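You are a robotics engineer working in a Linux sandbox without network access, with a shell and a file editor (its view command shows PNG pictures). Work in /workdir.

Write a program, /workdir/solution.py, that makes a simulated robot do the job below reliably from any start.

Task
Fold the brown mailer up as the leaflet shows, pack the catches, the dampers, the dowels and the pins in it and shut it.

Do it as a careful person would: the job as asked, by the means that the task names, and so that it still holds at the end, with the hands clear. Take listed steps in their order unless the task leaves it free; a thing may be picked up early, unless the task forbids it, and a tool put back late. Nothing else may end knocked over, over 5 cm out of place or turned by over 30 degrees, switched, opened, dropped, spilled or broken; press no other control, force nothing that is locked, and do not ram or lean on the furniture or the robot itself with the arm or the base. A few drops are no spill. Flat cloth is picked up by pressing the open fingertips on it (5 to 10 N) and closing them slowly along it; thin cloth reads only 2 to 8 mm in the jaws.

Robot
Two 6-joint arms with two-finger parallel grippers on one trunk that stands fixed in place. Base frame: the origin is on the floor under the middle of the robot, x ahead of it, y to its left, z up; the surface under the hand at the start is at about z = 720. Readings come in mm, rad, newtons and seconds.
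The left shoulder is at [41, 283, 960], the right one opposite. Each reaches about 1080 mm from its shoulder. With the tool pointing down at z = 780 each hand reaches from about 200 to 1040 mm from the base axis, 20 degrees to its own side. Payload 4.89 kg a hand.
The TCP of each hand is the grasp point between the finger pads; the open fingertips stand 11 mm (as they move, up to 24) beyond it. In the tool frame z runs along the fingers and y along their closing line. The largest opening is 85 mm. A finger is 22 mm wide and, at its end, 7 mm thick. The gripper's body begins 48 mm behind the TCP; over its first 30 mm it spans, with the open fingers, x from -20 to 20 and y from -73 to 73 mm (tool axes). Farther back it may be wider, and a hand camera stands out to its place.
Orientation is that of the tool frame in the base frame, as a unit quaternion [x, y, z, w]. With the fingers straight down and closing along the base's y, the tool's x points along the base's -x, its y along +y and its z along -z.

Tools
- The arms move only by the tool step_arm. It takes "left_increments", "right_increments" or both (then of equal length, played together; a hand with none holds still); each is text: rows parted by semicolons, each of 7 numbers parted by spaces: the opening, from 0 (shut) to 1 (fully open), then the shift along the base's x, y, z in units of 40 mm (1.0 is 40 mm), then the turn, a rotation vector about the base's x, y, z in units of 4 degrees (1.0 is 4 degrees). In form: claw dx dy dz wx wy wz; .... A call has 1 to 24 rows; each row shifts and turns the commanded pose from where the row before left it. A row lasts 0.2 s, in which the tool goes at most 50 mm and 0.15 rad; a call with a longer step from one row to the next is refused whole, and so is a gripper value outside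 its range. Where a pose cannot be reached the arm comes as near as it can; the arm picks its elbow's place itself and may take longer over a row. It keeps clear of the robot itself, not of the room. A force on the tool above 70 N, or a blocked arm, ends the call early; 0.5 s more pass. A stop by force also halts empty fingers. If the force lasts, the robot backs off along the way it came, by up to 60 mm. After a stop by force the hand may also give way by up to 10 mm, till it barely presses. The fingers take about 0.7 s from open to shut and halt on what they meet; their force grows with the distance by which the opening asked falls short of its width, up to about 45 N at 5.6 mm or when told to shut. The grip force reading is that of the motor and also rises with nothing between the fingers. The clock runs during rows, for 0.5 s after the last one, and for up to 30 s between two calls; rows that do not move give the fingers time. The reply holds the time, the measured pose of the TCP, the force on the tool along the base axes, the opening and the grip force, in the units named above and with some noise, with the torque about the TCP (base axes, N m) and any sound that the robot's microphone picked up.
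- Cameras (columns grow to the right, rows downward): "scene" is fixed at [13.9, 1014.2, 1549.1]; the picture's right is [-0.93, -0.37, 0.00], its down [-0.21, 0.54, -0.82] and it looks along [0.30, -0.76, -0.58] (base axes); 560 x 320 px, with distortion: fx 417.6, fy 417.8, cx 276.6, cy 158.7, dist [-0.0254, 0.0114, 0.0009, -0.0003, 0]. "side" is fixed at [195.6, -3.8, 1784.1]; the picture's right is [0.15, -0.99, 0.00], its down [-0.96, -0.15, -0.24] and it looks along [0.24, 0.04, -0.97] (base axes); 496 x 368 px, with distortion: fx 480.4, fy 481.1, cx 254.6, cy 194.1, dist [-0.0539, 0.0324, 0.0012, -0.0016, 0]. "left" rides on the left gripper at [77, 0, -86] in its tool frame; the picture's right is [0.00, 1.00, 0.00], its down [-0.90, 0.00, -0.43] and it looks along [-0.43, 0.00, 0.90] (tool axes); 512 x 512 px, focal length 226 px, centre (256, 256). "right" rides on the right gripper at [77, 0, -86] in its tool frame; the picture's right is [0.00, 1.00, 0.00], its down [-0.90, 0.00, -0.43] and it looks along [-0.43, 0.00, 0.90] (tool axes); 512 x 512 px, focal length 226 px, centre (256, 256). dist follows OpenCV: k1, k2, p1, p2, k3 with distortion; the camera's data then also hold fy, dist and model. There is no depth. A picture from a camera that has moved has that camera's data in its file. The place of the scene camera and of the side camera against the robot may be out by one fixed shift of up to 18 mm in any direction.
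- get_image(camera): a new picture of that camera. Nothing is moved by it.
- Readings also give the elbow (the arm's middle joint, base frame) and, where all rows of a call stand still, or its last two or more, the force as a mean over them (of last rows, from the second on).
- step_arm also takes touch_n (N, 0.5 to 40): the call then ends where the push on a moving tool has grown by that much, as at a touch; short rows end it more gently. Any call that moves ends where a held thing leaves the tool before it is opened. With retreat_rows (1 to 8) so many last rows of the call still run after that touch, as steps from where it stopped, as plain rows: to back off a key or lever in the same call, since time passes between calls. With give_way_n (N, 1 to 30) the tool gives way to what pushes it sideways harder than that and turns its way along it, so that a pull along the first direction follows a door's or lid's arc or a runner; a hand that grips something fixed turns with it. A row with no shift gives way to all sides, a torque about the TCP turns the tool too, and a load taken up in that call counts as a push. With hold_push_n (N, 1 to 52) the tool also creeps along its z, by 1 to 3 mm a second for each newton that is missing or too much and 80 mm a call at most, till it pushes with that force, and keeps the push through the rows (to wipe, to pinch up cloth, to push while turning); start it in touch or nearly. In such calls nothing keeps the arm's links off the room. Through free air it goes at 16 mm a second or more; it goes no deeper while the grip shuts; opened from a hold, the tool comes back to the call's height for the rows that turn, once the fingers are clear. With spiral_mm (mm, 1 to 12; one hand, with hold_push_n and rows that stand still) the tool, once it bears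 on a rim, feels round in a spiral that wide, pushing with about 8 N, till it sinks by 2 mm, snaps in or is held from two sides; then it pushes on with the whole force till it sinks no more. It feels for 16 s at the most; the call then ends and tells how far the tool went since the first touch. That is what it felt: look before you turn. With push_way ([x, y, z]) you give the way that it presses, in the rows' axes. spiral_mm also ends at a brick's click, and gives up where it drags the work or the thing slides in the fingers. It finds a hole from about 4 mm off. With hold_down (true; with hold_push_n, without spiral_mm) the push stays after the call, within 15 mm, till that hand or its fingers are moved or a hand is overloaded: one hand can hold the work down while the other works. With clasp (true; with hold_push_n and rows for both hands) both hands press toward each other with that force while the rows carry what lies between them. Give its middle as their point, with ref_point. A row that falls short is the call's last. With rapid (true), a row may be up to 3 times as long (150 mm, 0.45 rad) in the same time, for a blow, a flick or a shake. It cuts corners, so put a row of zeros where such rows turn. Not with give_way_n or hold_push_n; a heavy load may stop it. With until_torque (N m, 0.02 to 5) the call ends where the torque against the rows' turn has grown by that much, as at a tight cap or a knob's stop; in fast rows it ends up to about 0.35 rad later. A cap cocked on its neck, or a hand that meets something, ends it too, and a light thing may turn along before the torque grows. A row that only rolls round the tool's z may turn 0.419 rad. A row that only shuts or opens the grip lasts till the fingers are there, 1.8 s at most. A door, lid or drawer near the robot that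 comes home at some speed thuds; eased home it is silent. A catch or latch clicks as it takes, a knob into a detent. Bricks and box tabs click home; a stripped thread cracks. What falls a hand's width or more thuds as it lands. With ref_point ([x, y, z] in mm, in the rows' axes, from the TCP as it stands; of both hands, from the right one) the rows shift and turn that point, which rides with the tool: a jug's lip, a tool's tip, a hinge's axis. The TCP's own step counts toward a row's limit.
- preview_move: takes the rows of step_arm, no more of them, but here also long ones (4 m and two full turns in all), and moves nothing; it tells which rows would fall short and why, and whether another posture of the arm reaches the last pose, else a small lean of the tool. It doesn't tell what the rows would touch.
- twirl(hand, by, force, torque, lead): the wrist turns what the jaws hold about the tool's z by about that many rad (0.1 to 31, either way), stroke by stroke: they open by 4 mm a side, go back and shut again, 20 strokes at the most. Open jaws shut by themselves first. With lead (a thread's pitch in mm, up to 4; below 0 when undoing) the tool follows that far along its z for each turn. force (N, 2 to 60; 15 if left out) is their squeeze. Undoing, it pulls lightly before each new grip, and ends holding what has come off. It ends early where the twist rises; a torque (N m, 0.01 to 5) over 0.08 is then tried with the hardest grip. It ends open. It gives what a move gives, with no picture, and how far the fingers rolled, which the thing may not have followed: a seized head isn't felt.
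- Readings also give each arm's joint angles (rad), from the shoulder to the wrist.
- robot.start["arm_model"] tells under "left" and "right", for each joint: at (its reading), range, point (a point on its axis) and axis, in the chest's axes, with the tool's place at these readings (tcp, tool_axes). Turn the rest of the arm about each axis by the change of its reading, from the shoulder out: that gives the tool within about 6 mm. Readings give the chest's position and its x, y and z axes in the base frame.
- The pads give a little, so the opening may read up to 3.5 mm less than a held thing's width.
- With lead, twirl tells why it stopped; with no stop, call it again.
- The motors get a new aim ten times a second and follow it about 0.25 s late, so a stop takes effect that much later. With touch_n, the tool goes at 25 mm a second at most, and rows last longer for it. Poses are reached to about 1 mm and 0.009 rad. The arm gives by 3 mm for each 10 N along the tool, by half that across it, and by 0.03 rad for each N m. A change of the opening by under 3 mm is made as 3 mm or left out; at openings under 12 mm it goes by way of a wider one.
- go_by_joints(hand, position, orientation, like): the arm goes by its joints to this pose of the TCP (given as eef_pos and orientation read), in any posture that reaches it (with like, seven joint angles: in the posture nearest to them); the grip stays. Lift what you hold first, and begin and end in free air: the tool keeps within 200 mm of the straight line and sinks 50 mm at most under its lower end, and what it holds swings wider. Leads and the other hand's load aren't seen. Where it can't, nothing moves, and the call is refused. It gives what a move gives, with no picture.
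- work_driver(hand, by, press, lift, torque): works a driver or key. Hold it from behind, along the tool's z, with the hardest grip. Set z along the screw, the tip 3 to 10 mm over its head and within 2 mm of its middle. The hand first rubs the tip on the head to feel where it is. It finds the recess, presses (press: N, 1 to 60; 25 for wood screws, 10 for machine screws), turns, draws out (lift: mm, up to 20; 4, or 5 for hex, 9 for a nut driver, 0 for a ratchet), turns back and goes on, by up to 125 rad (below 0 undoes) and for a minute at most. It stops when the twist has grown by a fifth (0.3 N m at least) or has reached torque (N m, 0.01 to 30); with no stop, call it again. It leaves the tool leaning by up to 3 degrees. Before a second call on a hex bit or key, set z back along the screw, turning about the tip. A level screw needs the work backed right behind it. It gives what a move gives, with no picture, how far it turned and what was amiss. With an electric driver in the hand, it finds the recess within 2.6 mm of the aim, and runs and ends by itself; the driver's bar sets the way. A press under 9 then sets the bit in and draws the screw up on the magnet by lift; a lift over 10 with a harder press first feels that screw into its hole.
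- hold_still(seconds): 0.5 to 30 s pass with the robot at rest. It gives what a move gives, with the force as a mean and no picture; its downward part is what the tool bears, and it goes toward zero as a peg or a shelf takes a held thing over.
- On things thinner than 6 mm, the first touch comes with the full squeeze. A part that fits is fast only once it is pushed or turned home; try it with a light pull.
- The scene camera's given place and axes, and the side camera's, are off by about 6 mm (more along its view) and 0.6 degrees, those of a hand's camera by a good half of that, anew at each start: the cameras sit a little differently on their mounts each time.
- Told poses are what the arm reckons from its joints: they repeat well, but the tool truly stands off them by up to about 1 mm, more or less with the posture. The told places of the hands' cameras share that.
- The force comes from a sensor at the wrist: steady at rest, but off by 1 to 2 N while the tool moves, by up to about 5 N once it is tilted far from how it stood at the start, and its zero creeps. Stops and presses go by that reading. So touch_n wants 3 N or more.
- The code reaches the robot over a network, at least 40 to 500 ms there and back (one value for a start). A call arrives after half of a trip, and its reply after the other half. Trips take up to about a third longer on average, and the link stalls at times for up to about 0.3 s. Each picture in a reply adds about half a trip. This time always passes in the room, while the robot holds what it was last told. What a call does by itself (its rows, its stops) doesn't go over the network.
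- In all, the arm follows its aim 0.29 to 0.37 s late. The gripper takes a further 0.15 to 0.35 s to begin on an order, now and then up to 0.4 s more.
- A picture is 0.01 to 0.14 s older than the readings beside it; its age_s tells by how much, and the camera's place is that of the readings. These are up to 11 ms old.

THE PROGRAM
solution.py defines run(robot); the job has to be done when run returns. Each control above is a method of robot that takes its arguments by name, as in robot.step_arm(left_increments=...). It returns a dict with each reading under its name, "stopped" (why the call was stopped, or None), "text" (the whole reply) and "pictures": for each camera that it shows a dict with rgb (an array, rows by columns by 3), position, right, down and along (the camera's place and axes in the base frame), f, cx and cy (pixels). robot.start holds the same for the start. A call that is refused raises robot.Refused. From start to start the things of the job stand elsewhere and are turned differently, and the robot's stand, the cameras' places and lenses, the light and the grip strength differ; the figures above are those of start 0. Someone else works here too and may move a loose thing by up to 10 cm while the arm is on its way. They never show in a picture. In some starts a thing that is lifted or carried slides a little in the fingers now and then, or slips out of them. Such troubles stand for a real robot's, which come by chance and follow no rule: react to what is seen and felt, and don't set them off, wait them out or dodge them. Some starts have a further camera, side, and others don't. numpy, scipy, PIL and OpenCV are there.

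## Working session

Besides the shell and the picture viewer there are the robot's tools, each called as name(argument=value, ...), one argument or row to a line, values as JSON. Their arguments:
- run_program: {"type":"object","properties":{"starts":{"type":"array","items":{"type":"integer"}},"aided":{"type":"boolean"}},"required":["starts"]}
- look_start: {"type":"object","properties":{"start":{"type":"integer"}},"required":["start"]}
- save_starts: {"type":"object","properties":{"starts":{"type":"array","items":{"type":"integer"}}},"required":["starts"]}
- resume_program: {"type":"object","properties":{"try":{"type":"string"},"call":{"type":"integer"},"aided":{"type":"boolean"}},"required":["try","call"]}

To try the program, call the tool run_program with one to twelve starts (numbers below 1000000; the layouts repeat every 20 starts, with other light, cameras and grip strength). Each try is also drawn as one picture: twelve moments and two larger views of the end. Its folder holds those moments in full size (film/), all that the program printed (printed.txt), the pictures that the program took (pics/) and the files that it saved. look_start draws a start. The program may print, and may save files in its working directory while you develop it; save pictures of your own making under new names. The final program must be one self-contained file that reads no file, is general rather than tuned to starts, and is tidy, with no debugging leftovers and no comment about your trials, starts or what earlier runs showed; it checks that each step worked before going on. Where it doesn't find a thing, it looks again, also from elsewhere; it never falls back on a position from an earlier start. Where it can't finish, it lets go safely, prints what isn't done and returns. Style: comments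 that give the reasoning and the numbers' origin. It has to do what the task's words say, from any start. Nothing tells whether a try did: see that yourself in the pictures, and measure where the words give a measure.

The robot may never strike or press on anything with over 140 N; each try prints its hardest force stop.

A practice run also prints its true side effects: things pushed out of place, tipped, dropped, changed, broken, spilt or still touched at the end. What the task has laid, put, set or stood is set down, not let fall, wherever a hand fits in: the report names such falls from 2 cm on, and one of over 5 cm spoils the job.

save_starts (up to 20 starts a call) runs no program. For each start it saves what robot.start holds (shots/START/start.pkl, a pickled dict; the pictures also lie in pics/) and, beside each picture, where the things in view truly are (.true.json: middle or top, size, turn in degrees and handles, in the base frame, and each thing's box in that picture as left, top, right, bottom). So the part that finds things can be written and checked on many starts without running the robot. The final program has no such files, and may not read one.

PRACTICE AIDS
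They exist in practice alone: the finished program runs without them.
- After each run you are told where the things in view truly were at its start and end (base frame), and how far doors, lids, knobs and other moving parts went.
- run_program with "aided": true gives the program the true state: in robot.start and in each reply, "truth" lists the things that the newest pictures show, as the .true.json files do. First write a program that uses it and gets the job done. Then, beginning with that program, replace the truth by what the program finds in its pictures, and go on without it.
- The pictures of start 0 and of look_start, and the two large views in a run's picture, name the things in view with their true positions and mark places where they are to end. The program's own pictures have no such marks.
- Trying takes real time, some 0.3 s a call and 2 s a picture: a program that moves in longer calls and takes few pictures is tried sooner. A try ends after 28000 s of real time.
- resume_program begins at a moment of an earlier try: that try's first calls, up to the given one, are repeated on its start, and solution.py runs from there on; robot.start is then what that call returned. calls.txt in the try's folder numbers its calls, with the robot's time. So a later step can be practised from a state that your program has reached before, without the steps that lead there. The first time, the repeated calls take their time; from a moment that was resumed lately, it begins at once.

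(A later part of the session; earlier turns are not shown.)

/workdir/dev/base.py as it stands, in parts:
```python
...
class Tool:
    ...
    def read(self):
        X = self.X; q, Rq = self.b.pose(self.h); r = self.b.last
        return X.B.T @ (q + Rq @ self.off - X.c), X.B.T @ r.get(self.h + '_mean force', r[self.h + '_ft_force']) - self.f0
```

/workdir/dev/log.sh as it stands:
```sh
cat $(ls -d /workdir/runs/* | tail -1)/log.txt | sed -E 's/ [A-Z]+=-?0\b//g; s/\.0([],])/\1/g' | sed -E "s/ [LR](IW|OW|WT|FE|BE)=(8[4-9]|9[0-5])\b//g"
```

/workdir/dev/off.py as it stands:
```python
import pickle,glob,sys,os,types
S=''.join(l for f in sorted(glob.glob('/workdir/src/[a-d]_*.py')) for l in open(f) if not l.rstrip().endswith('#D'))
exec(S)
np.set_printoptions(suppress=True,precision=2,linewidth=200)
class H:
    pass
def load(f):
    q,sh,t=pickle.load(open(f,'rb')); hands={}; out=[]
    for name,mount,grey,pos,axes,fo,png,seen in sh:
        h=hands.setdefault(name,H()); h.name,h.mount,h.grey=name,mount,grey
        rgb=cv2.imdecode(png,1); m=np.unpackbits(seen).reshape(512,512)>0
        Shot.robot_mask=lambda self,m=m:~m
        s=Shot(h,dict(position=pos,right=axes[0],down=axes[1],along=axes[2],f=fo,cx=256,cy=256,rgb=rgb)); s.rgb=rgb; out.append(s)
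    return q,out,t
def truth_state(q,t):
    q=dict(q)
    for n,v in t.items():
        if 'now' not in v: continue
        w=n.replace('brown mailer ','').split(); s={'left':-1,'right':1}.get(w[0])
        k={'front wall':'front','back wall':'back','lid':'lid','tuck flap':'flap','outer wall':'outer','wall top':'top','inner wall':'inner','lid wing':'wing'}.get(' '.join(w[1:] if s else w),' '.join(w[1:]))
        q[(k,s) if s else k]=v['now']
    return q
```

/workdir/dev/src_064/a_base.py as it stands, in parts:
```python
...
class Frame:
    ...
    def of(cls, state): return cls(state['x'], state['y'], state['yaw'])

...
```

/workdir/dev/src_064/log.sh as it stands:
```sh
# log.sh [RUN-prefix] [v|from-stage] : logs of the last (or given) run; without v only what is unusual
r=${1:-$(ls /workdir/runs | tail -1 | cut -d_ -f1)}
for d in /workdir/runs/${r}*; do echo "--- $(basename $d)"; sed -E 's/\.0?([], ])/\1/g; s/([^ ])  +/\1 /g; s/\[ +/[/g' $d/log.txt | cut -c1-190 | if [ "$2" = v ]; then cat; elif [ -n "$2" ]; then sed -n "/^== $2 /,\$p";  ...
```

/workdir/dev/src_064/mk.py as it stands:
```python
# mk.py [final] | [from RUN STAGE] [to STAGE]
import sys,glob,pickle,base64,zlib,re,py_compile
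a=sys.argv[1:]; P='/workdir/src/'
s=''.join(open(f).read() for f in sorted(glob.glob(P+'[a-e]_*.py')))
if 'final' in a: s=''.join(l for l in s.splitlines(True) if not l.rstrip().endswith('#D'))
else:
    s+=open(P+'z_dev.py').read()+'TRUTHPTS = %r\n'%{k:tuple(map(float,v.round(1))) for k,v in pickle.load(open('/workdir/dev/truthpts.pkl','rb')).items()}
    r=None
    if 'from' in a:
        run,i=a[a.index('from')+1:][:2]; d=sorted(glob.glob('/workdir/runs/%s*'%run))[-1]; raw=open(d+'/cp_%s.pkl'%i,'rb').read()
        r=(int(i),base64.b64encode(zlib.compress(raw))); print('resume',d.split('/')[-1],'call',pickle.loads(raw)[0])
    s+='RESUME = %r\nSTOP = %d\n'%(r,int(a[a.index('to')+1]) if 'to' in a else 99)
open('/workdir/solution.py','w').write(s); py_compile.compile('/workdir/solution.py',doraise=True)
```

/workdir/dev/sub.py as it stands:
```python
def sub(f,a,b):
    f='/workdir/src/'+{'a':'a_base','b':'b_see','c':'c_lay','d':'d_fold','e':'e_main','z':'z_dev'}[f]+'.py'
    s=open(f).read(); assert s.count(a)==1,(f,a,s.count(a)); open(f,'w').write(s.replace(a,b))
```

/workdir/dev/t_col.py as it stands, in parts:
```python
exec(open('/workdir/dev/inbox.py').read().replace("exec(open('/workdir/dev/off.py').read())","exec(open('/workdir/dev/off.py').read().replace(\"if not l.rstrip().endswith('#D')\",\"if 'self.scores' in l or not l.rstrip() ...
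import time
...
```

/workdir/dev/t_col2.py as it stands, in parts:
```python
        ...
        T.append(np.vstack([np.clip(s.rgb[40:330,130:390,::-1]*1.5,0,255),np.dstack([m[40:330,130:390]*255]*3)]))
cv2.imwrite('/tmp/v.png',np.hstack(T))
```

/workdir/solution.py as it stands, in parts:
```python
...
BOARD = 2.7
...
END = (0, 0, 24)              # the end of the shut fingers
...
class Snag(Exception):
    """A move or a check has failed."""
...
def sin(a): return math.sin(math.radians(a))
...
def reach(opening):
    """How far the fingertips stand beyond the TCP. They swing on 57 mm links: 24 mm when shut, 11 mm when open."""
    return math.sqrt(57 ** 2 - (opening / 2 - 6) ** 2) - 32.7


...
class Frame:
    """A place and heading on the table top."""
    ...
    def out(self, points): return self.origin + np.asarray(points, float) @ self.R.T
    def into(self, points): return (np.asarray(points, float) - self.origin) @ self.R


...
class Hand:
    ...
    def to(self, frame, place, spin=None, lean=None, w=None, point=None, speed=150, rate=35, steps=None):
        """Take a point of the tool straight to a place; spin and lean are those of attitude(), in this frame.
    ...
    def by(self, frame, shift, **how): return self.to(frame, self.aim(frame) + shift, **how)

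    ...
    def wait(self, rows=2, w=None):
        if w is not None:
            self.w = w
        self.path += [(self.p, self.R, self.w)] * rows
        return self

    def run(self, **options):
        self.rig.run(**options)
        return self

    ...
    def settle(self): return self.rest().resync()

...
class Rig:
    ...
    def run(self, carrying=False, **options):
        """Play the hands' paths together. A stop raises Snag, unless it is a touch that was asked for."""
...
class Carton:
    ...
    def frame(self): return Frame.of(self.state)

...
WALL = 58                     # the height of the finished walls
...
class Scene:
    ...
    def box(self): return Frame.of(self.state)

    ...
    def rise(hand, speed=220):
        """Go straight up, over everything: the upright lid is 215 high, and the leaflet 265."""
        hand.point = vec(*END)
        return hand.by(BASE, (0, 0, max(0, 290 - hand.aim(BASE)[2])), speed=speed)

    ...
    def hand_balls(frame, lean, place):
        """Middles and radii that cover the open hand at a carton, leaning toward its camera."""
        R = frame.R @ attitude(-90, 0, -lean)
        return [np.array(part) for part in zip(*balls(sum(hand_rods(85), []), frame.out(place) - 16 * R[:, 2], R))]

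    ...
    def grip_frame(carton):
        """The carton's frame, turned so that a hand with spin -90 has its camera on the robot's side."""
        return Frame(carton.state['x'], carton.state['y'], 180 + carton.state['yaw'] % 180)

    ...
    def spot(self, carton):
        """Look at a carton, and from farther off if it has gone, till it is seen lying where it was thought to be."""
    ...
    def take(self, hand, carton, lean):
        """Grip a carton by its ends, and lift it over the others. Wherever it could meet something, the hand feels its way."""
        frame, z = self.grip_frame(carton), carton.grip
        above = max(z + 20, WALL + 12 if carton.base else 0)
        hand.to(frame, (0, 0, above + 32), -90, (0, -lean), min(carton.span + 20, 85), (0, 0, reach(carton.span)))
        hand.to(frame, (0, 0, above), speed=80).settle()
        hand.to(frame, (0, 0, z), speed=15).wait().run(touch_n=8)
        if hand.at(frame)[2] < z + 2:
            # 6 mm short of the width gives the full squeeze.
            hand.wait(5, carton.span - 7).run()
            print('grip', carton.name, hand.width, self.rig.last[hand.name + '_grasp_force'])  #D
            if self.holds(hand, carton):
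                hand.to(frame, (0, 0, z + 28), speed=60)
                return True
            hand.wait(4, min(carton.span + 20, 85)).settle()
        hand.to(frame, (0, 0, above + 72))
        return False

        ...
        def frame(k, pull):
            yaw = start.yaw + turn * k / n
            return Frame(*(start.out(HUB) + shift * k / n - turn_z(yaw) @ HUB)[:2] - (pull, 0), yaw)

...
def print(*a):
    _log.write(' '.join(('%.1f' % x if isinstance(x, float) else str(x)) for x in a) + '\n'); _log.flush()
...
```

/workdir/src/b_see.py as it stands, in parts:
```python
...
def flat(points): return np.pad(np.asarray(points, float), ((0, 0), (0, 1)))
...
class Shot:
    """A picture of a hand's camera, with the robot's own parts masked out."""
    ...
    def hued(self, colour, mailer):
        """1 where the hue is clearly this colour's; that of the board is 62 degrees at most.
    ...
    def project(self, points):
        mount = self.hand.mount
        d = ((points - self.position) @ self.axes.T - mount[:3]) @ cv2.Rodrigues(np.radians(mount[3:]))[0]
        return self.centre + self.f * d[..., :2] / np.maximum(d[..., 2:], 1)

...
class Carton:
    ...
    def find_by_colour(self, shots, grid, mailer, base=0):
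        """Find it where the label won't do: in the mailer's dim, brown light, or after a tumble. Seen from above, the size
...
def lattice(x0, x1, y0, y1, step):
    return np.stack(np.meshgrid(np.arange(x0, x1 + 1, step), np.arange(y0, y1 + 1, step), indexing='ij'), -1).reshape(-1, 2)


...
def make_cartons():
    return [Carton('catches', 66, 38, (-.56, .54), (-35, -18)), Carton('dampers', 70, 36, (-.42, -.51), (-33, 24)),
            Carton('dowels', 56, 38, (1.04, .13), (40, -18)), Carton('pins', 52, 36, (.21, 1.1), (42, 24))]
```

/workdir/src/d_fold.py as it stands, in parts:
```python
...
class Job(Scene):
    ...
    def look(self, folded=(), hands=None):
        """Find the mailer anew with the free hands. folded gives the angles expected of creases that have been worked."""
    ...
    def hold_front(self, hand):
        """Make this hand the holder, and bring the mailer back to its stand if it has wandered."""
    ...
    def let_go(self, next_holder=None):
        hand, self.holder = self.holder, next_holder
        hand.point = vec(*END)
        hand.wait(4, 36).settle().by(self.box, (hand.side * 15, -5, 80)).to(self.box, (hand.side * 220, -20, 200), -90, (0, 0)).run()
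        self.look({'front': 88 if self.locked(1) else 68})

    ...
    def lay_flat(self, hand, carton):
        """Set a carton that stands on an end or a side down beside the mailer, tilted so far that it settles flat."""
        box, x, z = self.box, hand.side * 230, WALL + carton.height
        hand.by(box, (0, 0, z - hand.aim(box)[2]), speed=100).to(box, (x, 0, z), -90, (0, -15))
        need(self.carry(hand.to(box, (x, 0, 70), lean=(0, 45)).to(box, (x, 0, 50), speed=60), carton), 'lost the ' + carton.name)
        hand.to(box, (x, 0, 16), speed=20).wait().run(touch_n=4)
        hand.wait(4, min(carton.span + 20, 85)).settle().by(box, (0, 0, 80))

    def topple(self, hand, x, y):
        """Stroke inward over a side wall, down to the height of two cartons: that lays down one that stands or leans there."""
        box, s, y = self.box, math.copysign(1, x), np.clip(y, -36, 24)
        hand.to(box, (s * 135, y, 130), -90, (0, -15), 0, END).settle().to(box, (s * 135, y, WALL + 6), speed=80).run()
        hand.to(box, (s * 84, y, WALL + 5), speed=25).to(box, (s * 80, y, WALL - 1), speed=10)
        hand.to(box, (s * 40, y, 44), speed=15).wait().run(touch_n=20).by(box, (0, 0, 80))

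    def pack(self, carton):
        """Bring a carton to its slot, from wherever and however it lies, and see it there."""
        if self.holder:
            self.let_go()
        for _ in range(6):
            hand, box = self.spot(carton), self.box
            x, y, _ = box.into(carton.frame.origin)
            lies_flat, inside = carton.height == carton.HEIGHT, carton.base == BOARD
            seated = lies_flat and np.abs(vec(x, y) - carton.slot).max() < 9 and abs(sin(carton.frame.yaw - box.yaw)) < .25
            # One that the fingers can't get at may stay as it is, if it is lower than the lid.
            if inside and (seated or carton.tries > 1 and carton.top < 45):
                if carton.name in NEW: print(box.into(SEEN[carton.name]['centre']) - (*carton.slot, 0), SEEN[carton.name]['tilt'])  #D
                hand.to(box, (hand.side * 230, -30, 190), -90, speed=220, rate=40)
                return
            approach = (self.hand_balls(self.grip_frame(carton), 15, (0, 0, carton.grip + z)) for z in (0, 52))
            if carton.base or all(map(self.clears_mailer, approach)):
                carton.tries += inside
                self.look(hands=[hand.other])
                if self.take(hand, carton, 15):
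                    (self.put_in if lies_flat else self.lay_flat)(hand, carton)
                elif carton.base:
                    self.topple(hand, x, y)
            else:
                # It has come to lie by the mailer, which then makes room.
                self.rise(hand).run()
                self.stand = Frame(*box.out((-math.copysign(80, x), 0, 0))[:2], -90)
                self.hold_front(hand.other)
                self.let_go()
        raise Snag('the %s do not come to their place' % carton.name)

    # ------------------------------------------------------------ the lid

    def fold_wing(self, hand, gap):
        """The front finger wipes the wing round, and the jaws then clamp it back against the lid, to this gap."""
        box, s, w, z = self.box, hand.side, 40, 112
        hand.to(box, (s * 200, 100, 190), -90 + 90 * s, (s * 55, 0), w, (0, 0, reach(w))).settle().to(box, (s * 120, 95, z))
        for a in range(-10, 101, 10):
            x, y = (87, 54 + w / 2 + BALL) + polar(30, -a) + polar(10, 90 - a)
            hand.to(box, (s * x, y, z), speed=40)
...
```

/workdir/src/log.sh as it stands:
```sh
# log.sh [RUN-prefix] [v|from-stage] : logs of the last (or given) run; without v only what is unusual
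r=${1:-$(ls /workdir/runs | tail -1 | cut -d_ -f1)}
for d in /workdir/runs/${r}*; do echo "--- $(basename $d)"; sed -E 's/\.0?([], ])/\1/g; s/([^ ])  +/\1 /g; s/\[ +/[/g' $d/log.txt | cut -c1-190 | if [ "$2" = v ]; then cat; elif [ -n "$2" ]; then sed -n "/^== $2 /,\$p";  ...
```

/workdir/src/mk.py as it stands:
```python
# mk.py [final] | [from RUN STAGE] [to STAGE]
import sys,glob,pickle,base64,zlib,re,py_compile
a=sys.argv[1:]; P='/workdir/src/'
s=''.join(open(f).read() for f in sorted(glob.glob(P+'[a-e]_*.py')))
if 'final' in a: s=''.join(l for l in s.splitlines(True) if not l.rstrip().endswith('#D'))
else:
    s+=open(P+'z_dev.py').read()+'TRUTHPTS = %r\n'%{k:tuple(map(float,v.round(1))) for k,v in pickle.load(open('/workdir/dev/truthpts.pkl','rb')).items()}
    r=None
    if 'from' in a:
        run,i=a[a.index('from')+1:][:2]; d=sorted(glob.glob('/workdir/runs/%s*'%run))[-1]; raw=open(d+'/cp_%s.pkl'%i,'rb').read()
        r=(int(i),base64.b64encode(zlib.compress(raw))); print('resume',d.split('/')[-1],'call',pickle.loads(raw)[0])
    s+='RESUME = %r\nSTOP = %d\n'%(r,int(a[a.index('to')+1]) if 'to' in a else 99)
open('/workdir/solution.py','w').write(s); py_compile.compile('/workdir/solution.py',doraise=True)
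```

```bash
cd /workdir; sh src/log.sh 068 v | cut -c1-130 | grep -vE " look |^SNAG| snag "
```

```text
--- 068_start41
== 9 packing the catches at call 158
#165 catches top 18 [-394 126] -135 q 0.85 0.94 [0.2 0.4 9 -0.1 0 ]
grip catches 66 22.0
packing the catches: lost (injected)
#188 roughcatches top 18 [-162 -21] 178 q 0.79 -1.00 [2.1 -1.9 9 -180 180 ]
#190 catches top 18 [-163 -21] 178 q 0.95 -1.00 [1.1 -2 9 -180 180 ]
  r front wall [-0.2 -0.4 1.1] F [-1 -1 3] 2.8
#203 catches top 18 [-243 -16] 178 q 0.97 -1.00 [1 -1 9 -180 180]
grip catches 66 22.2
  l put [-0.1 0.1 0.5] F [-0 -1 0] 66.0
#213 catches top 20.7 [-36 -19] 180 q 0.96 -1.00 [-1 -1 12 -179 180]
[0.2 -0.5 12 ] 180
== 10 packing the dampers at call 213
#216 dampers top 18 [-269 249] -57 q 0.88 0.94 [-1.2 1.8 9 0.1 0 ]
grip dampers 70 21.6
packing the dampers: lost (injected)
#241 roughdampers top 20.7 [-65 24] 148 q 0.53 0.00 [1.4 3.2 48 178 63 ]
#243 dampers top 20.7 [-69 24] 148 q 0.52 0.00 [-2 1.1 48 178 63 ]
NOTE #247 ["r20 (left hand): touchs line, as far along as the tool got"]
#253 roughdampers top 72.7 [-35 44] 174 q 0.59 -3.00 [-0.4 4 39 87 110 ]
#255 dampers top 72.7 [-34 45] 168 q 0.78 -3.00 [-1 4.9 39 93 110 ]
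grip dampers 36.8 25.9
NOTE #263 ["r9 (left hand): touchs line, as far along as the tool got"]
#266 dampers top 18 [-228 -17] 90 q 0.88 -1.00 [1 1 9 179 180]
grip dampers 70 21.7
  l put [-0.9 -0.1 -0 ] F [0 -1 0] 70.0
#277 dampers top 20.7 [-34 22] -179 q 0.95 -1.00 [-1 -1 12 0 180]
[-0.5 -0.7 12 ] 180
== 11 packing the dowels at call 277
#279 dowels top 18 [121 268] -162 q 0.91 0.93 [-0.3 0.5 9 0.8 0 ]
grip dowels 55.5 20.2
packing the dowels: lost (injected)
#304 dowels top 58.7 [80 -23] 89 q 0.96 -3.00 [0.9 2.1 31 96 90 ]
NOTE #308 ["r8 (right hand): touchs line, as far along as the tool got"]
NOTE #311 ["r19 (right hand): touchs line, as far along as the tool got"]
#313 dowels top 58.7 [81 -23] 88 q 0.99 -3.00 [0.9 2.1 31 -91 90 ]
NOTE #317 ["r8 (right hand): touchs line, as far along as the tool got"]
NOTE #320 ["r20 (right hand): touchs line, as far along as the tool got"]
#322 dowels top 58.7 [80 -23] 88 q 1.00 -3.00 [0.9 1.1 31 -91 90 ]
NOTE #326 ["r7 (right hand): touchs line, as far along as the tool got"]
NOTE #329 ["r19 (right hand): touchs line, as far along as the tool got"]
#331 dowels top 58.7 [80 -23] 88 q 1.00 -3.00 [1.9 1.1 31 94 90 ]
NOTE #335 ["r8 (right hand): touchs line, as far along as the tool got"]
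NOTE #338 ["r19 (right hand): touchs line, as far along as the tool got"]
#340 dowels top 58.7 [80 -23] 90 q 0.99 -3.00 [1 1 31 -92 90]
NOTE #344 ["r9 (right hand): touchs line, as far along as the tool got"]
NOTE #347 ["r20 (right hand): touchs line, as far along as the tool got"]
#349 dowels top 58.7 [81 -23] 88 q 0.99 -3.00 [1.9 1.1 31 -91 90 ]
NOTE #353 ["r8 (right hand): touchs line, as far along as the tool got"]
NOTE #356 ["r20 (right hand): touchs line, as far along as the tool got"]
packing the dowels: the dowels do not come to their place
#372 dowels top 58.7 [81 -22] 91 q 0.99 -3.00 [0.9 2 31 101 90 ]
NOTE #376 ["r8 (right hand): touchs line, as far along as the tool got"]
NOTE #379 ["r20 (right hand): touchs line, as far along as the tool got"]
#381 dowels top 58.7 [82 -22] 88 q 0.99 -3.00 [0.9 2.1 31 94 90 ]
NOTE #385 ["r8 (right hand): touchs line, as far along as the tool got"]
NOTE #388 ["r19 (right hand): touchs line, as far along as the tool got"]
#390 dowels top 58.7 [82 -23] 88 q 1.00 -3.00 [0.9 2.1 31 -92 90 ]
NOTE #394 ["r8 (right hand): touchs line, as far along as the tool got"]
NOTE #397 ["r19 (right hand): touchs line, as far along as the tool got"]
#399 dowels top 58.7 [82 -23] 90 q 0.99 -3.00 [1.9 2.1 31 92 90 ]
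NOTE #403 ["r8 (right hand): touchs line, as far along as the tool got"]
NOTE #406 ["r19 (right hand): touchs line, as far along as the tool got"]
#408 dowels top 58.7 [81 -22] 88 q 0.98 -3.00 [0.9 2.1 31 -91 90 ]
NOTE #412 ["r8 (right hand): touchs line, as far along as the tool got"]
NOTE #415 ["r19 (right hand): touchs line, as far along as the tool got"]
#417 dowels top 58.7 [81 -23] 90 q 0.99 -3.00 [1.9 2.1 31 94 90 ]
NOTE #421 ["r9 (right hand): touchs line, as far along as the tool got"]
NOTE #424 ["r20 (right hand): touchs line, as far along as the tool got"]
packing the dowels: the dowels do not come to their place
#440 dowels top 58.7 [79 -23] 90 q 0.98 -3.00 [2 -0.9 31 -92 90 ]
NOTE #445 ["r9 (left hand): touchs line, as far along as the tool got"]
NOTE #448 ["r21 (left hand): touchs line, as far along as the tool got"]
#450 dowels top 58.7 [78 -23] 90 q 1.00 -3.00 [2 -0.9 31 92 90 ]
NOTE #455 ["r8 (left hand): touchs line, as far along as the tool got"]
NOTE #458 ["r22 (left hand): touchs line, as far along as the tool got"]
#460 dowels top 58.7 [78 -24] 90 q 1.00 -3.00 [2 -0.9 31 -111 90 ]
NOTE #465 ["r9 (left hand): touchs line, as far along as the tool got"]
NOTE #468 ["r22 (left hand): touchs line, as far along as the tool got"]
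#470 dowels top 58.7 [78 -24] 90 q 0.99 -3.00 [2 -0.9 31 -94 90 ]
NOTE #475 ["r8 (left hand): touchs line, as far along as the tool got"]
NOTE #478 ["r21 (left hand): touchs line, as far along as the tool got"]
#480 dowels top 58.7 [80 -22] 90 q 0.98 -3.00 [2 -0.9 31 98 90 ]
NOTE #485 ["r9 (left hand): touchs line, as far along as the tool got"]
NOTE #488 ["r22 (left hand): touchs line, as far along as the tool got"]
#490 dowels top 58.7 [78 -24] 88 q 0.99 -3.00 [2.1 -0.9 31 -90 90 ]
NOTE #495 ["r9 (left hand): touchs line, as far along as the tool got"]
NOTE #498 ["r22 (left hand): touchs line, as far along as the tool got"]
packing the dowels: the dowels do not come to their place
#514 dowels top 58.7 [81 -23] 90 q 0.98 -3.00 [2 1.1 31 -98 90 ]
NOTE #518 ["r8 (right hand): touchs line, as far along as the tool got"]
NOTE #521 ["r19 (right hand): touchs line, as far along as the tool got"]
#523 dowels top 58.7 [81 -23] 90 q 0.99 -3.00 [2 1.1 31 94 90 ]
NOTE #527 ["r8 (right hand): touchs line, as far along as the tool got"]
NOTE #530 ["r20 (right hand): touchs line, as far along as the tool got"]
#532 dowels top 58.7 [81 -23] 90 q 0.99 -3.00 [2 1.1 31 -91 90 ]
NOTE #536 ["r8 (right hand): touchs line, as far along as the tool got"]
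NOTE #539 ["r19 (right hand): touchs line, as far along as the tool got"]
#541 dowels top 58.7 [82 -22] 90 q 0.98 -3.00 [0.9 2 31 92 90 ]
NOTE #545 ["r9 (right hand): touchs line, as far along as the tool got"]
NOTE #548 ["r20 (right hand): touchs line, as far along as the tool got"]
#550 dowels top 58.7 [81 -21] 90 q 0.99 -3.00 [0.9 2 31 -91 90 ]
NOTE #554 ["r7 (right hand): touchs line, as far along as the tool got"]
NOTE #557 ["r20 (right hand): touchs line, as far along as the tool got"]
#559 dowels top 58.7 [81 -22] 90 q 0.99 -3.00 [0.9 2 31 92 90 ]
NOTE #563 ["r8 (right hand): touchs line, as far along as the tool got"]
NOTE #566 ["r20 (right hand): touchs line, as far along as the tool got"]
packing the dowels: the dowels do not come to their place
Not done: packing the dowels, packing the pins, folding the wings and the flap, shutting the lid
```

```bash
cd /workdir; python3 - <<'E'
exec(open('/workdir/dev/sub.py').read())
s=open('src/d_fold.py').read()
a=s.index('    def topple(self'); b=s.index('    def pack(self')
s=s[:a]+'''    def topple(self, hand, carton):
        """Stroke inward over a side wall. That lays down a carton that stands or leans there: a tall one is pushed,
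        and one that is level with the wall is dragged by its top, 18 mm till it tips."""
        box, (x, y, _) = self.box, self.box.into(carton.frame.origin)
        s, y, z = math.copysign(1, x), np.clip(y, -36, 24), np.clip(carton.top, 54, WALL + 1)
        hand.to(box, (s * 135, y, 130), -90, (0, -15), 0, END).settle().to(box, (s * 135, y, WALL + 6), speed=80).run()
        hand.to(box, (s * 83, y, WALL + 6), speed=25).to(box, (s * 82, y, z + 1.5), speed=6).to(box, (s * 50, y, z - 1), speed=15)
        hand.to(box, (s * 35, y, 44), speed=15).wait().run(touch_n=25).by(box, (0, 0, 80))

'''+s[b:]
open('src/d_fold.py','w').write(s)
sub('d','self.topple(hand, x, y)','self.topple(hand, carton)')
E
python3 src/mk.py from 068_start41 11 to 13; echo "FAULT.update(dowels=85, pins=115); RETRIES=1" >> solution.py
```

```text
resume 068_start41 call 277
```

resume_program(
  try="068_start41",
  call=277,
  aided=true,
)

```text
start 41: the program ran to its end; ended at 914 s after 91 calls; force stops 0; side effects: dowels was let fall 4 cm into its place; picture: runs/069_start41/film.png
truly, at the start (base frame, mm): brown mailer middle [507.0, -3.0, 721.0], turned -88.0 degrees; catches middle [620.0, 397.0, 729.0], turned 134.0 degrees; brown mailer inside top [511.0, -3.0, 723.0], turned -88.0 degrees; dampers middle [739.0, 194.0, 729.0], turned -147.0 degrees; dowels middle [759.0, -211.0, 729.0], turned 106.0 degrees; pins middle [666.0, -372.0, 729.0], turned 55.0 degrees; brown mailer right inner wall middle [512.0, -190.0, 721.0], turned to 0.0 degrees (shut 90.0, open 0.0); brown mailer right back ear middle [591.0, -119.0, 721.0], turned to 0.0 degrees (shut 90.0, open 0.0); brown mailer right wall top middle [512.0, -159.0, 721.0], turned to 0.0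 degrees (shut 90.0, open 0.0); brown mailer right lid wing middle [672.0, -105.0, 721.0], turned to 0.0 degrees (shut 90.0, open 0.0); mailer leaflet middle [919.0, 98.0, 853.0], turned -84.0 degrees; brown mailer left lid wing middle [666.0, 109.0, 721.0], turned to 0.0 degrees (shut 90.0, open 0.0); brown mailer right outer wall middle [511.0, -129.0, 721.0], turned to -0.0 degrees (shut 90.0, open 0.0); brown mailer left back ear middle [584.0, 118.0, 721.0], turned to 0.0 degrees (shut 90.0, open 0.0); brown mailer right front ear middle [430.0, -123.0, 721.0], turned to -0.0 degrees (shut 90.0, open 0.0); brown mailer left inner wall middle [501.0, 184.0, 721.0], turned to 0.0 degrees (shut 90.0, open 0.0)
truly, at the end (base frame, mm): brown mailer middle [500.0, 4.0, 721.0], turned -90.0 degrees; catches middle [488.0, 38.0, 732.0], turned -92.0 degrees; brown mailer inside top [504.0, 4.0, 723.0], turned -90.0 degrees; dampers middle [525.0, 36.0, 732.0], turned 88.0 degrees; dowels middle [479.0, -36.0, 732.0], turned -90.0 degrees; pins middle [524.0, -39.0, 732.0], turned -89.0 degrees; brown mailer tuck flap middle [559.0, 4.0, 905.0], turned to -1.1 degrees (shut 90.0, open 0.0); brown mailer lid middle [556.0, 4.0, 829.0], turned to -1.2 degrees (shut 90.0, open 0.0); brown mailer left wall top middle [500.0, 99.0, 776.0], turned to 92.3 degrees (shut 90.0, open 0.0); brown mailer left lid wing middle [557.0, 111.0, 830.0], turned to -1.4 degrees (shut 90.0, open 0.0); brown mailer front wall middle [446.0, 4.0, 749.0], turned to 90.3 degrees (shut 90.0, open 0.0); brown mailer left front ear middle [469.0, 99.0, 748.0], turned to 89.5 degrees (shut 90.0, open 0.0); brown mailer left inner wall middle [500.0, 95.0, 749.0], turned to 87.0 degrees (shut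 90.0, open 0.0); brown mailer left outer wall middle [500.0, 102.0, 749.0], turned to 89.5 degrees (shut 90.0, open 0.0); brown mailer back wall middle [554.0, 4.0, 749.0], turned to 89.4 degrees (shut 90.0, open 0.0); brown mailer right wall top middle [500.0, -92.0, 777.0], turned to 87.6 degrees (shut 90.0, open 0.0)
truly, parts that move: brown mailer right inner wall turns from 90 (shut) to 0 (open) degrees: 0 at the start, 0 to 91.7 on the way, 91.7 at the end; brown mailer right back ear turns from 90 (shut) to 0 (open) degrees: 0 at the start, 0 to 89.5 on the way, 89.5 at the end; brown mailer right wall top turns from 90 (shut) to 0 (open) degrees: 0 at the start, 0 to 87.6 on the way, 87.6 at the end; brown mailer right lid wing turns from 90 (shut) to 0 (open) degrees: 0 at the start, 0 to 0.1 on the way, 0.1 at the end; brown mailer left lid wing turns from 90 (shut) to 0 (open) degrees: 0 at the start, -1.7 to 0.2 on the way, -1.4 at the end; brown mailer right outer wall turns from 90 (shut) to 0 (open) degrees: -0 at the start, -0 to 89.5 on the way, 89.5 at the end; brown mailer left back ear turns from 90 (shut) to 0 (open) degrees: 0 at the start, 0 to 89.5 on the way, 89.5 at the end; brown mailer right front ear turns from 90 (shut) to 0 (open) degrees: -0 at the start, -0 to 89.5 on the way, 89.5 at the end
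```

```bash
cd /workdir; sh src/log.sh 069 v | cut -c1-130 | grep -vE " look |^SNAG| snag " | head -40
```

```text
--- 069_start41
== 11 packing the dowels at call 278
#280 dowels top 18 [121 268] -162 q 0.91 0.93 [-0.4 0.7 9 0.8 0 ]
grip dowels 55.5 20.4
packing the dowels: lost (injected)
#305 dowels top 58.7 [78 -22] 89 q 0.96 -3.00 [0.9 1.1 31 -106 90 ]
NOTE #309 ["r9 (right hand): touchs line, as far along as the tool got"]
#315 roughdowels top 20.7 [40 -21] -180 q 0.79 -1.00 [1 0 12 -180 180]
#317 dowels top 20.7 [40 -21] -180 q 0.96 -1.00 [1 0 12 -180 180]
[-1.4 -3 12 ] 180
== 12 packing the pins at call 317
#320 pins top 18 [287 181] 145 q 0.99 0.92 [-1.2 0 9 1.9 0 ]
grip pins 52 22.2
packing the pins: lost (injected)
#343 roughpins top 18 [156 -5] -179 q 0.72 -1.00 [-2.9 -3.1 9 179 180 ]
#345 pins top 18 [158 -3] -179 q 0.95 -1.00 [-1 -1 9 179 180]
  l front wall [-0.4 -0.5 1.3] F [-0 -2 3] 2.8
#358 pins top 18 [238 -10] 178 q 0.98 -1.00 [-1 -0 9 179 180]
grip pins 52 21.9
  r put [-0.3 1 -0.1] F [-0 0 0] 52.0
#368 pins top 20.7 [43 23] -178 q 0.97 -1.00 [0.9 -2 12 179 180 ]
[-0.2 0.7 12 ] 180
== 13 folding the wings and the flap at call 368
```

```bash
cd /workdir; python3 - <<'E'
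exec(open('/workdir/dev/sub.py').read())
s=open('src/d_fold.py').read()
a=s.index('    def pack(self'); b=s.index('    # ------------------------------------------------------------ the lid')
s=s[:a]+'''    def make_room(self, hand, carton):
        """Shift the mailer away from a carton that has come to lie too near it for the hand."""
        shift = -math.copysign(80, self.box.into(carton.frame.origin)[0])
        self.rise(hand).run()
        self.stand = Frame(*self.box.out((shift, 0, 0))[:2], -90)
        self.hold_front(hand.other)
        self.let_go()

    def seated(self, carton):
        """Does it lie flat in its slot? 9 mm off, it would come under a wing or the flap."""
        off = self.box.into(carton.frame.origin)[:2] - carton.slot
        return carton.height == carton.HEIGHT and np.abs(off).max() < 9 and abs(sin(carton.frame.yaw - self.box.yaw)) < .25

    def pack(self, carton):
        """Bring a carton to its slot, from wherever and however it lies, and see it there."""
        if self.holder:
            self.let_go()
        taken = False
        for _ in range(6):
            hand = self.spot(carton)
            # One that has fallen in is set down anew. If the fingers can't get at it, it may stay, as long as it lies low.
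            if carton.base == BOARD and (taken and self.seated(carton) or carton.tries > 1 and carton.top < 45):
                if carton.name in NEW: print(self.box.into(SEEN[carton.name]['centre']) - (*carton.slot, 0), SEEN[carton.name]['tilt'])  #D
                hand.to(self.box, (hand.side * 230, -30, 190), -90, speed=220, rate=40)
                return
            approach = (self.hand_balls(self.grip_frame(carton), 15, (0, 0, carton.grip + z)) for z in (0, 52))
            if not carton.base and not all(map(self.clears_mailer, approach)):
                self.make_room(hand, carton)
                continue
            carton.tries += carton.base == BOARD
            self.look(hands=[hand.other])
            taken = self.take(hand, carton, 15)
            if taken:
                (self.put_in if carton.height == carton.HEIGHT else self.lay_flat)(hand, carton)
            elif carton.base:
                self.topple(hand, carton)
        raise Snag('the %s do not come to their place' % carton.name)

'''+s[b:]
open('src/d_fold.py','w').write(s)
sub('c','''        above = max(z + 20, WALL + 12 if carton.base else 0)
        hand.to(frame, (0, 0, above + 32), -90, (0, -lean), min(carton.span + 20, 85), (0, 0, reach(carton.span)))
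''','''        above, w = (max(z + 20, WALL + 12), carton.span + 10) if carton.base else (z + 20, min(carton.span + 20, 85))
        hand.to(frame, (0, 0, above + 32), -90, (0, -lean), w, (0, 0, reach(carton.span)))
''')
sub('c','hand.wait(4, min(carton.span + 20, 85)).settle()','hand.wait(4, w).settle()')
E
python3 src/mk.py from 064_start41 9 to 13; echo "FAULT.update(catches=96, dampers=128, dowels=55, pins=121); RETRIES=2" >> solution.py
```

```text
resume 064_start41 call 157
```

resume_program(
  try="064_start41",
  call=157,
  aided=true,
)

```text
start 41: the program ran to its end; ended at 893 s after 200 calls; force stops 0; side effects: wr dowels was dropped, not set down; dowels was let fall 6 cm into its place; picture: runs/070_start41/film.png
truly, at the start (base frame, mm): brown mailer middle [507.0, -3.0, 721.0], turned -88.0 degrees; catches middle [620.0, 397.0, 729.0], turned 134.0 degrees; brown mailer inside top [511.0, -3.0, 723.0], turned -88.0 degrees; dampers middle [739.0, 194.0, 729.0], turned -147.0 degrees; dowels middle [759.0, -211.0, 729.0], turned 106.0 degrees; pins middle [666.0, -372.0, 729.0], turned 55.0 degrees; brown mailer right inner wall middle [512.0, -190.0, 721.0], turned to 0.0 degrees (shut 90.0, open 0.0); brown mailer right back ear middle [591.0, -119.0, 721.0], turned to 0.0 degrees (shut 90.0, open 0.0); brown mailer right wall top middle [512.0, -159.0, 721.0], turned to 0.0 degrees (shut 90.0, open 0.0); brown mailer right lid wing middle [672.0, -105.0, 721.0], turned to 0.0 degrees (shut 90.0, open 0.0); mailer leaflet middle [919.0, 98.0, 853.0], turned -84.0 degrees; brown mailer left lid wing middle [666.0, 109.0, 721.0], turned to 0.0 degrees (shut 90.0, open 0.0); brown mailer right outer wall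 middle [511.0, -129.0, 721.0], turned to -0.0 degrees (shut 90.0, open 0.0); brown mailer left back ear middle [584.0, 118.0, 721.0], turned to 0.0 degrees (shut 90.0, open 0.0); brown mailer right front ear middle [430.0, -123.0, 721.0], turned to -0.0 degrees (shut 90.0, open 0.0); brown mailer left inner wall middle [501.0, 184.0, 721.0], turned to 0.0 degrees (shut 90.0, open 0.0)
truly, at the end (base frame, mm): brown mailer middle [489.0, -1.0, 721.0], turned -90.0 degrees; catches middle [477.0, 32.0, 732.0], turned 88.0 degrees; brown mailer inside top [493.0, -1.0, 723.0], turned -90.0 degrees; dampers middle [514.0, 31.0, 732.0], turned -92.0 degrees; dowels middle [464.0, -55.0, 732.0], turned 88.0 degrees; pins middle [512.0, -43.0, 732.0], turned -90.0 degrees; brown mailer tuck flap middle [544.0, -1.0, 905.0], turned to -1.1 degrees (shut 90.0, open 0.0); brown mailer lid middle [543.0, -1.0, 829.0], turned to 0.4 degrees (shut 90.0, open 0.0); brown mailer left wall top middle [489.0, 94.0, 776.0], turned to 92.3 degrees (shut 90.0, open 0.0); brown mailer left lid wing middle [544.0, 106.0, 830.0], turned to 0.1 degrees (shut 90.0, open 0.0); brown mailer front wall middle [435.0, 0.0, 749.0], turned to 89.9 degrees (shut 90.0, open 0.0); brown mailer left front ear middle [459.0, 95.0, 748.0], turned to 89.5 degrees (shut 90.0, open 0.0); brown mailer left inner wall middle [489.0, 91.0, 749.0], turned to 86.9 degrees (shut 90.0, open 0.0); brown mailer left outer wall middle [489.0, 98.0, 749.0], turned to 89.5 degrees (shut 90.0, open 0.0); brown mailer back wall middle [543.0, -1.0, 749.0], turned to 89.4 degrees (shut 90.0, open 0.0); brown mailer right wall top middle [488.0, -96.0, 777.0], turned to 87.6 degrees (shut 90.0, open 0.0)
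truly, parts that move: brown mailer right inner wall turns from 90 (shut) to 0 (open) degrees: 0 at the start, 0 to 91.7 on the way, 91.7 at the end; brown mailer right back ear turns from 90 (shut) to 0 (open) degrees: 0 at the start, 0 to 89.5 on the way, 89.5 at the end; brown mailer right wall top turns from 90 (shut) to 0 (open) degrees: 0 at the start, 0 to 87.6 on the way, 87.6 at the end; brown mailer right lid wing turns from 90 (shut) to 0 (open) degrees: 0 at the start, 0 to 0.1 on the way, 0.1 at the end; brown mailer left lid wing turns from 90 (shut) to 0 (open) degrees: 0 at the start, 0 to 0.2 on the way, 0.1 at the end; brown mailer right outer wall turns from 90 (shut) to 0 (open) degrees: -0 at the start, -0 to 89.5 on the way, 89.5 at the end; brown mailer left back ear turns from 90 (shut) to 0 (open) degrees: 0 at the start, 0 to 89.5 on the way, 89.5 at the end; brown mailer right front ear turns from 90 (shut) to 0 (open) degrees: -0 at the start, -0 to 89.5 on the way, 89.5 at the end
```

```bash
cd /workdir; sh src/log.sh 070 v | cut -c1-130 | grep -vE " look |^SNAG| snag " | head -60
```

```text
--- 070_start41
== 9 packing the catches at call 158
#165 catches top 18 [-393 125] -135 q 0.90 0.94 [0.1 -0.7 9 -0.3 0 ]
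grip catches 66 22.0
packing the catches: lost (injected)
#190 catches top 76 [-97 -21] -179 q 0.80 0.00 [-1 -1.3 67 0 2 ]
grip catches 66.5 22.1
  l put [0.5 -0.9 0.5] F [-0 -0 0] 66.5
#200 catches top 20.7 [-35 -18] -179 q 0.88 0.00 [-1 -1.3 12 0 0 ]
[0.6 1.3 12 ] 0
== 10 packing the dampers at call 200
#203 dampers top 18 [-193 243] -56 q 0.87 0.94 [-1.3 1.7 9 -0.1 0 ]
grip dampers 70 21.9
packing the dampers: lost (injected)
#227 dampers top 18 [-128 -4] -154 q 0.53 0.47 [3.7 -1.5 31 154.9 46 ]
  r front wall [0.1 -0.2 0.8] F [-1 -1 3] 2.8
#240 dampers top 18 [-217 -3] 0 q 0.84 0.94 [-1.2 -0.1 9 -0.4 0 ]
grip dampers 70 21.7
  l put [0.3 -0.2 -0 ] F [0 -1 0] 70.0
#250 dampers top 20.7 [-33 23] -180 q 0.84 0.00 [0 -2 12 -180 0]
[-0.1 0.6 12 ] 0
== 11 packing the dowels at call 250
#252 dowels top 18 [133 270] -164 q 0.93 0.93 [-0.4 0.6 9 0.6 0 ]
grip dowels 55.2 21.0
packing the dowels: lost (injected)
#277 dowels top 20.7 [53 -25] 176 q 0.68 0.00 [-0.9 -1.4 12 2 0 ]
NOTE #281 ["r9 (left hand): touchs line, as far along as the tool got"]
#287 dowels top 20.7 [57 -25] 178 q 0.77 0.00 [-0.5 -1.3 12 1 0 ]
NOTE #291 ["r10 (left hand): touchs line, as far along as the tool got"]
#297 dowels top 20.7 [56 -25] 178 q 0.81 0.00 [-0.5 -1.3 12 1 0 ]
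[16.7 -5.6 12 ] 0
== 12 packing the pins at call 297
#299 pins top 18 [293 174] 144 q 1.02 0.85 [-1 -0.8 9 0.4 0 ]
grip pins 52 21.8
packing the pins: lost (injected)
#322 roughpins top 18 [171 22] -179 q 0.56 0.00 [-2.6 25.1 9 -180 180 ]
#324 roughpins top 18 [41 -12] -1 q 0.57 0.50 [132.9 12.1 9 2.6 180 ]
#330 roughpins top 18 [177 24] -179 q 0.39 0.00 [3.5 26.8 9 -180 180 ]
#332 pins top 18 [172 22] -179 q 0.65 0.00 [-1.6 25 9 -180 180 ]
  l front wall [-0.2 -0.2 0.7] F [-0 -2 3] 2.8
#345 roughpins top 18 [254 3] -178 q 0.85 -1.00 [-1 0 9 -180 180]
#347 pins top 18 [254 3] -178 q 0.99 -1.00 [-1 0 9 -180 180]
grip pins 52 21.6
  r put [-0.2 0.2 0.3] F [-0 -0 -0] 52.0
#357 pins top 20.7 [42 22] -178 q 0.95 -1.00 [0.9 -2 12 178 180 ]
[-0.5 0.1 12 ] 180
== 13 folding the wings and the flap at call 357
```

```bash
cd /workdir; cat > dev/t_one.py <<'E'
exec(open('/workdir/dev/off.py').read().replace("if not l.rstrip().endswith('#D')","if 'self.scores' in l or not l.rstrip().endswith('#D')"))
import json
d=glob.glob('/workdir/runs/070*')[0]
_,job,hands,_,_=pickle.load(open(d+'/cp_12.pkl','rb')); hs={}
for _,v in hands: h=H(); h.name,h.mount,h.grey=v['name'],v['mount'],v['grey']; hs[h.name]=h
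st=job['state']; box=Frame.of(st); T=[]
Shot.robot_mask=lambda self:np.zeros((512,512),bool)
for f in sorted(glob.glob(d+'/pics/*right.json'))[-22:]:
    j=json.load(open(f)); p=box.into(j['position'])
    if 110<p[0]<200 and abs(p[1])<40:
        rgb=cv2.imread(f[:-5]+'.png')[:,:,::-1]; s=Shot(hs['right'],dict(j,rgb=rgb)); c=make_cartons()[3]; c.state=Frame(*box.out((172,0,0))[:2],0).state
        u,v=s.project(c.frame.out((0,0,18))).astype(int); m=s.hued(c.colour,st)
        print(f[-16:],p,c.find_by_colour([s],box.out(flat(lattice(100,250,-80,80,5)))[:,:2],st),c.scores,s.colour[v-8:v+8:5,u])
        T.append(cv2.resize(np.vstack([rgb[v-50:v+50,u-70:u+70,::-1],np.dstack([m[v-50:v+50,u-70:u+70]*255]*3).astype('u1')]),None,fx=2,fy=2))
cv2.imwrite('/tmp/v.png',np.hstack(T))
E
rm -f /tmp/v.png; python3 dev/t_one.py
```

```text
s/256_right.json [171.5   -2.24 284.7 ] False [-0.06 -0.08 -0.08 -0.08] [[ 0.   -0.01]
 [ 0.01 -0.  ]
 [-0.    0.  ]
 [ 0.    0.02]]
s/266_right.json [171.9   -2.45 283.6 ] False [-0.06 -0.08 -0.08 -0.08] [[-0. -0.]
 [-0.  0.]
 [-0. -0.]
 [ 0. -0.]]
s/385_right.json [177.11  -1.68 284.7 ] True [0.67 0.96 0.65 0.65] [[0.24 1.4 ]
 [0.25 1.41]
 [0.24 1.43]
 [0.24 1.4 ]]
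s/390_right.json [177.7   -2.78 284.6 ] True [0.67 0.97 0.65 0.68] [[0.23 1.37]
 [0.23 1.37]
 [0.23 1.38]
 [0.22 1.4 ]]
s/392_right.json [174.05  22.94 238.9 ] True [0.65 0.97 0.62 0.62] [[0.23 1.39]
 [0.24 1.39]
 [0.24 1.37]
 [0.23 1.38]]
s/394_right.json [176.8   -1.98 238.5 ] True [0.67 0.96 0.61 0.63] [[0.23 1.4 ]
 [0.23 1.43]
 [0.23 1.45]
 [0.23 1.45]]
```

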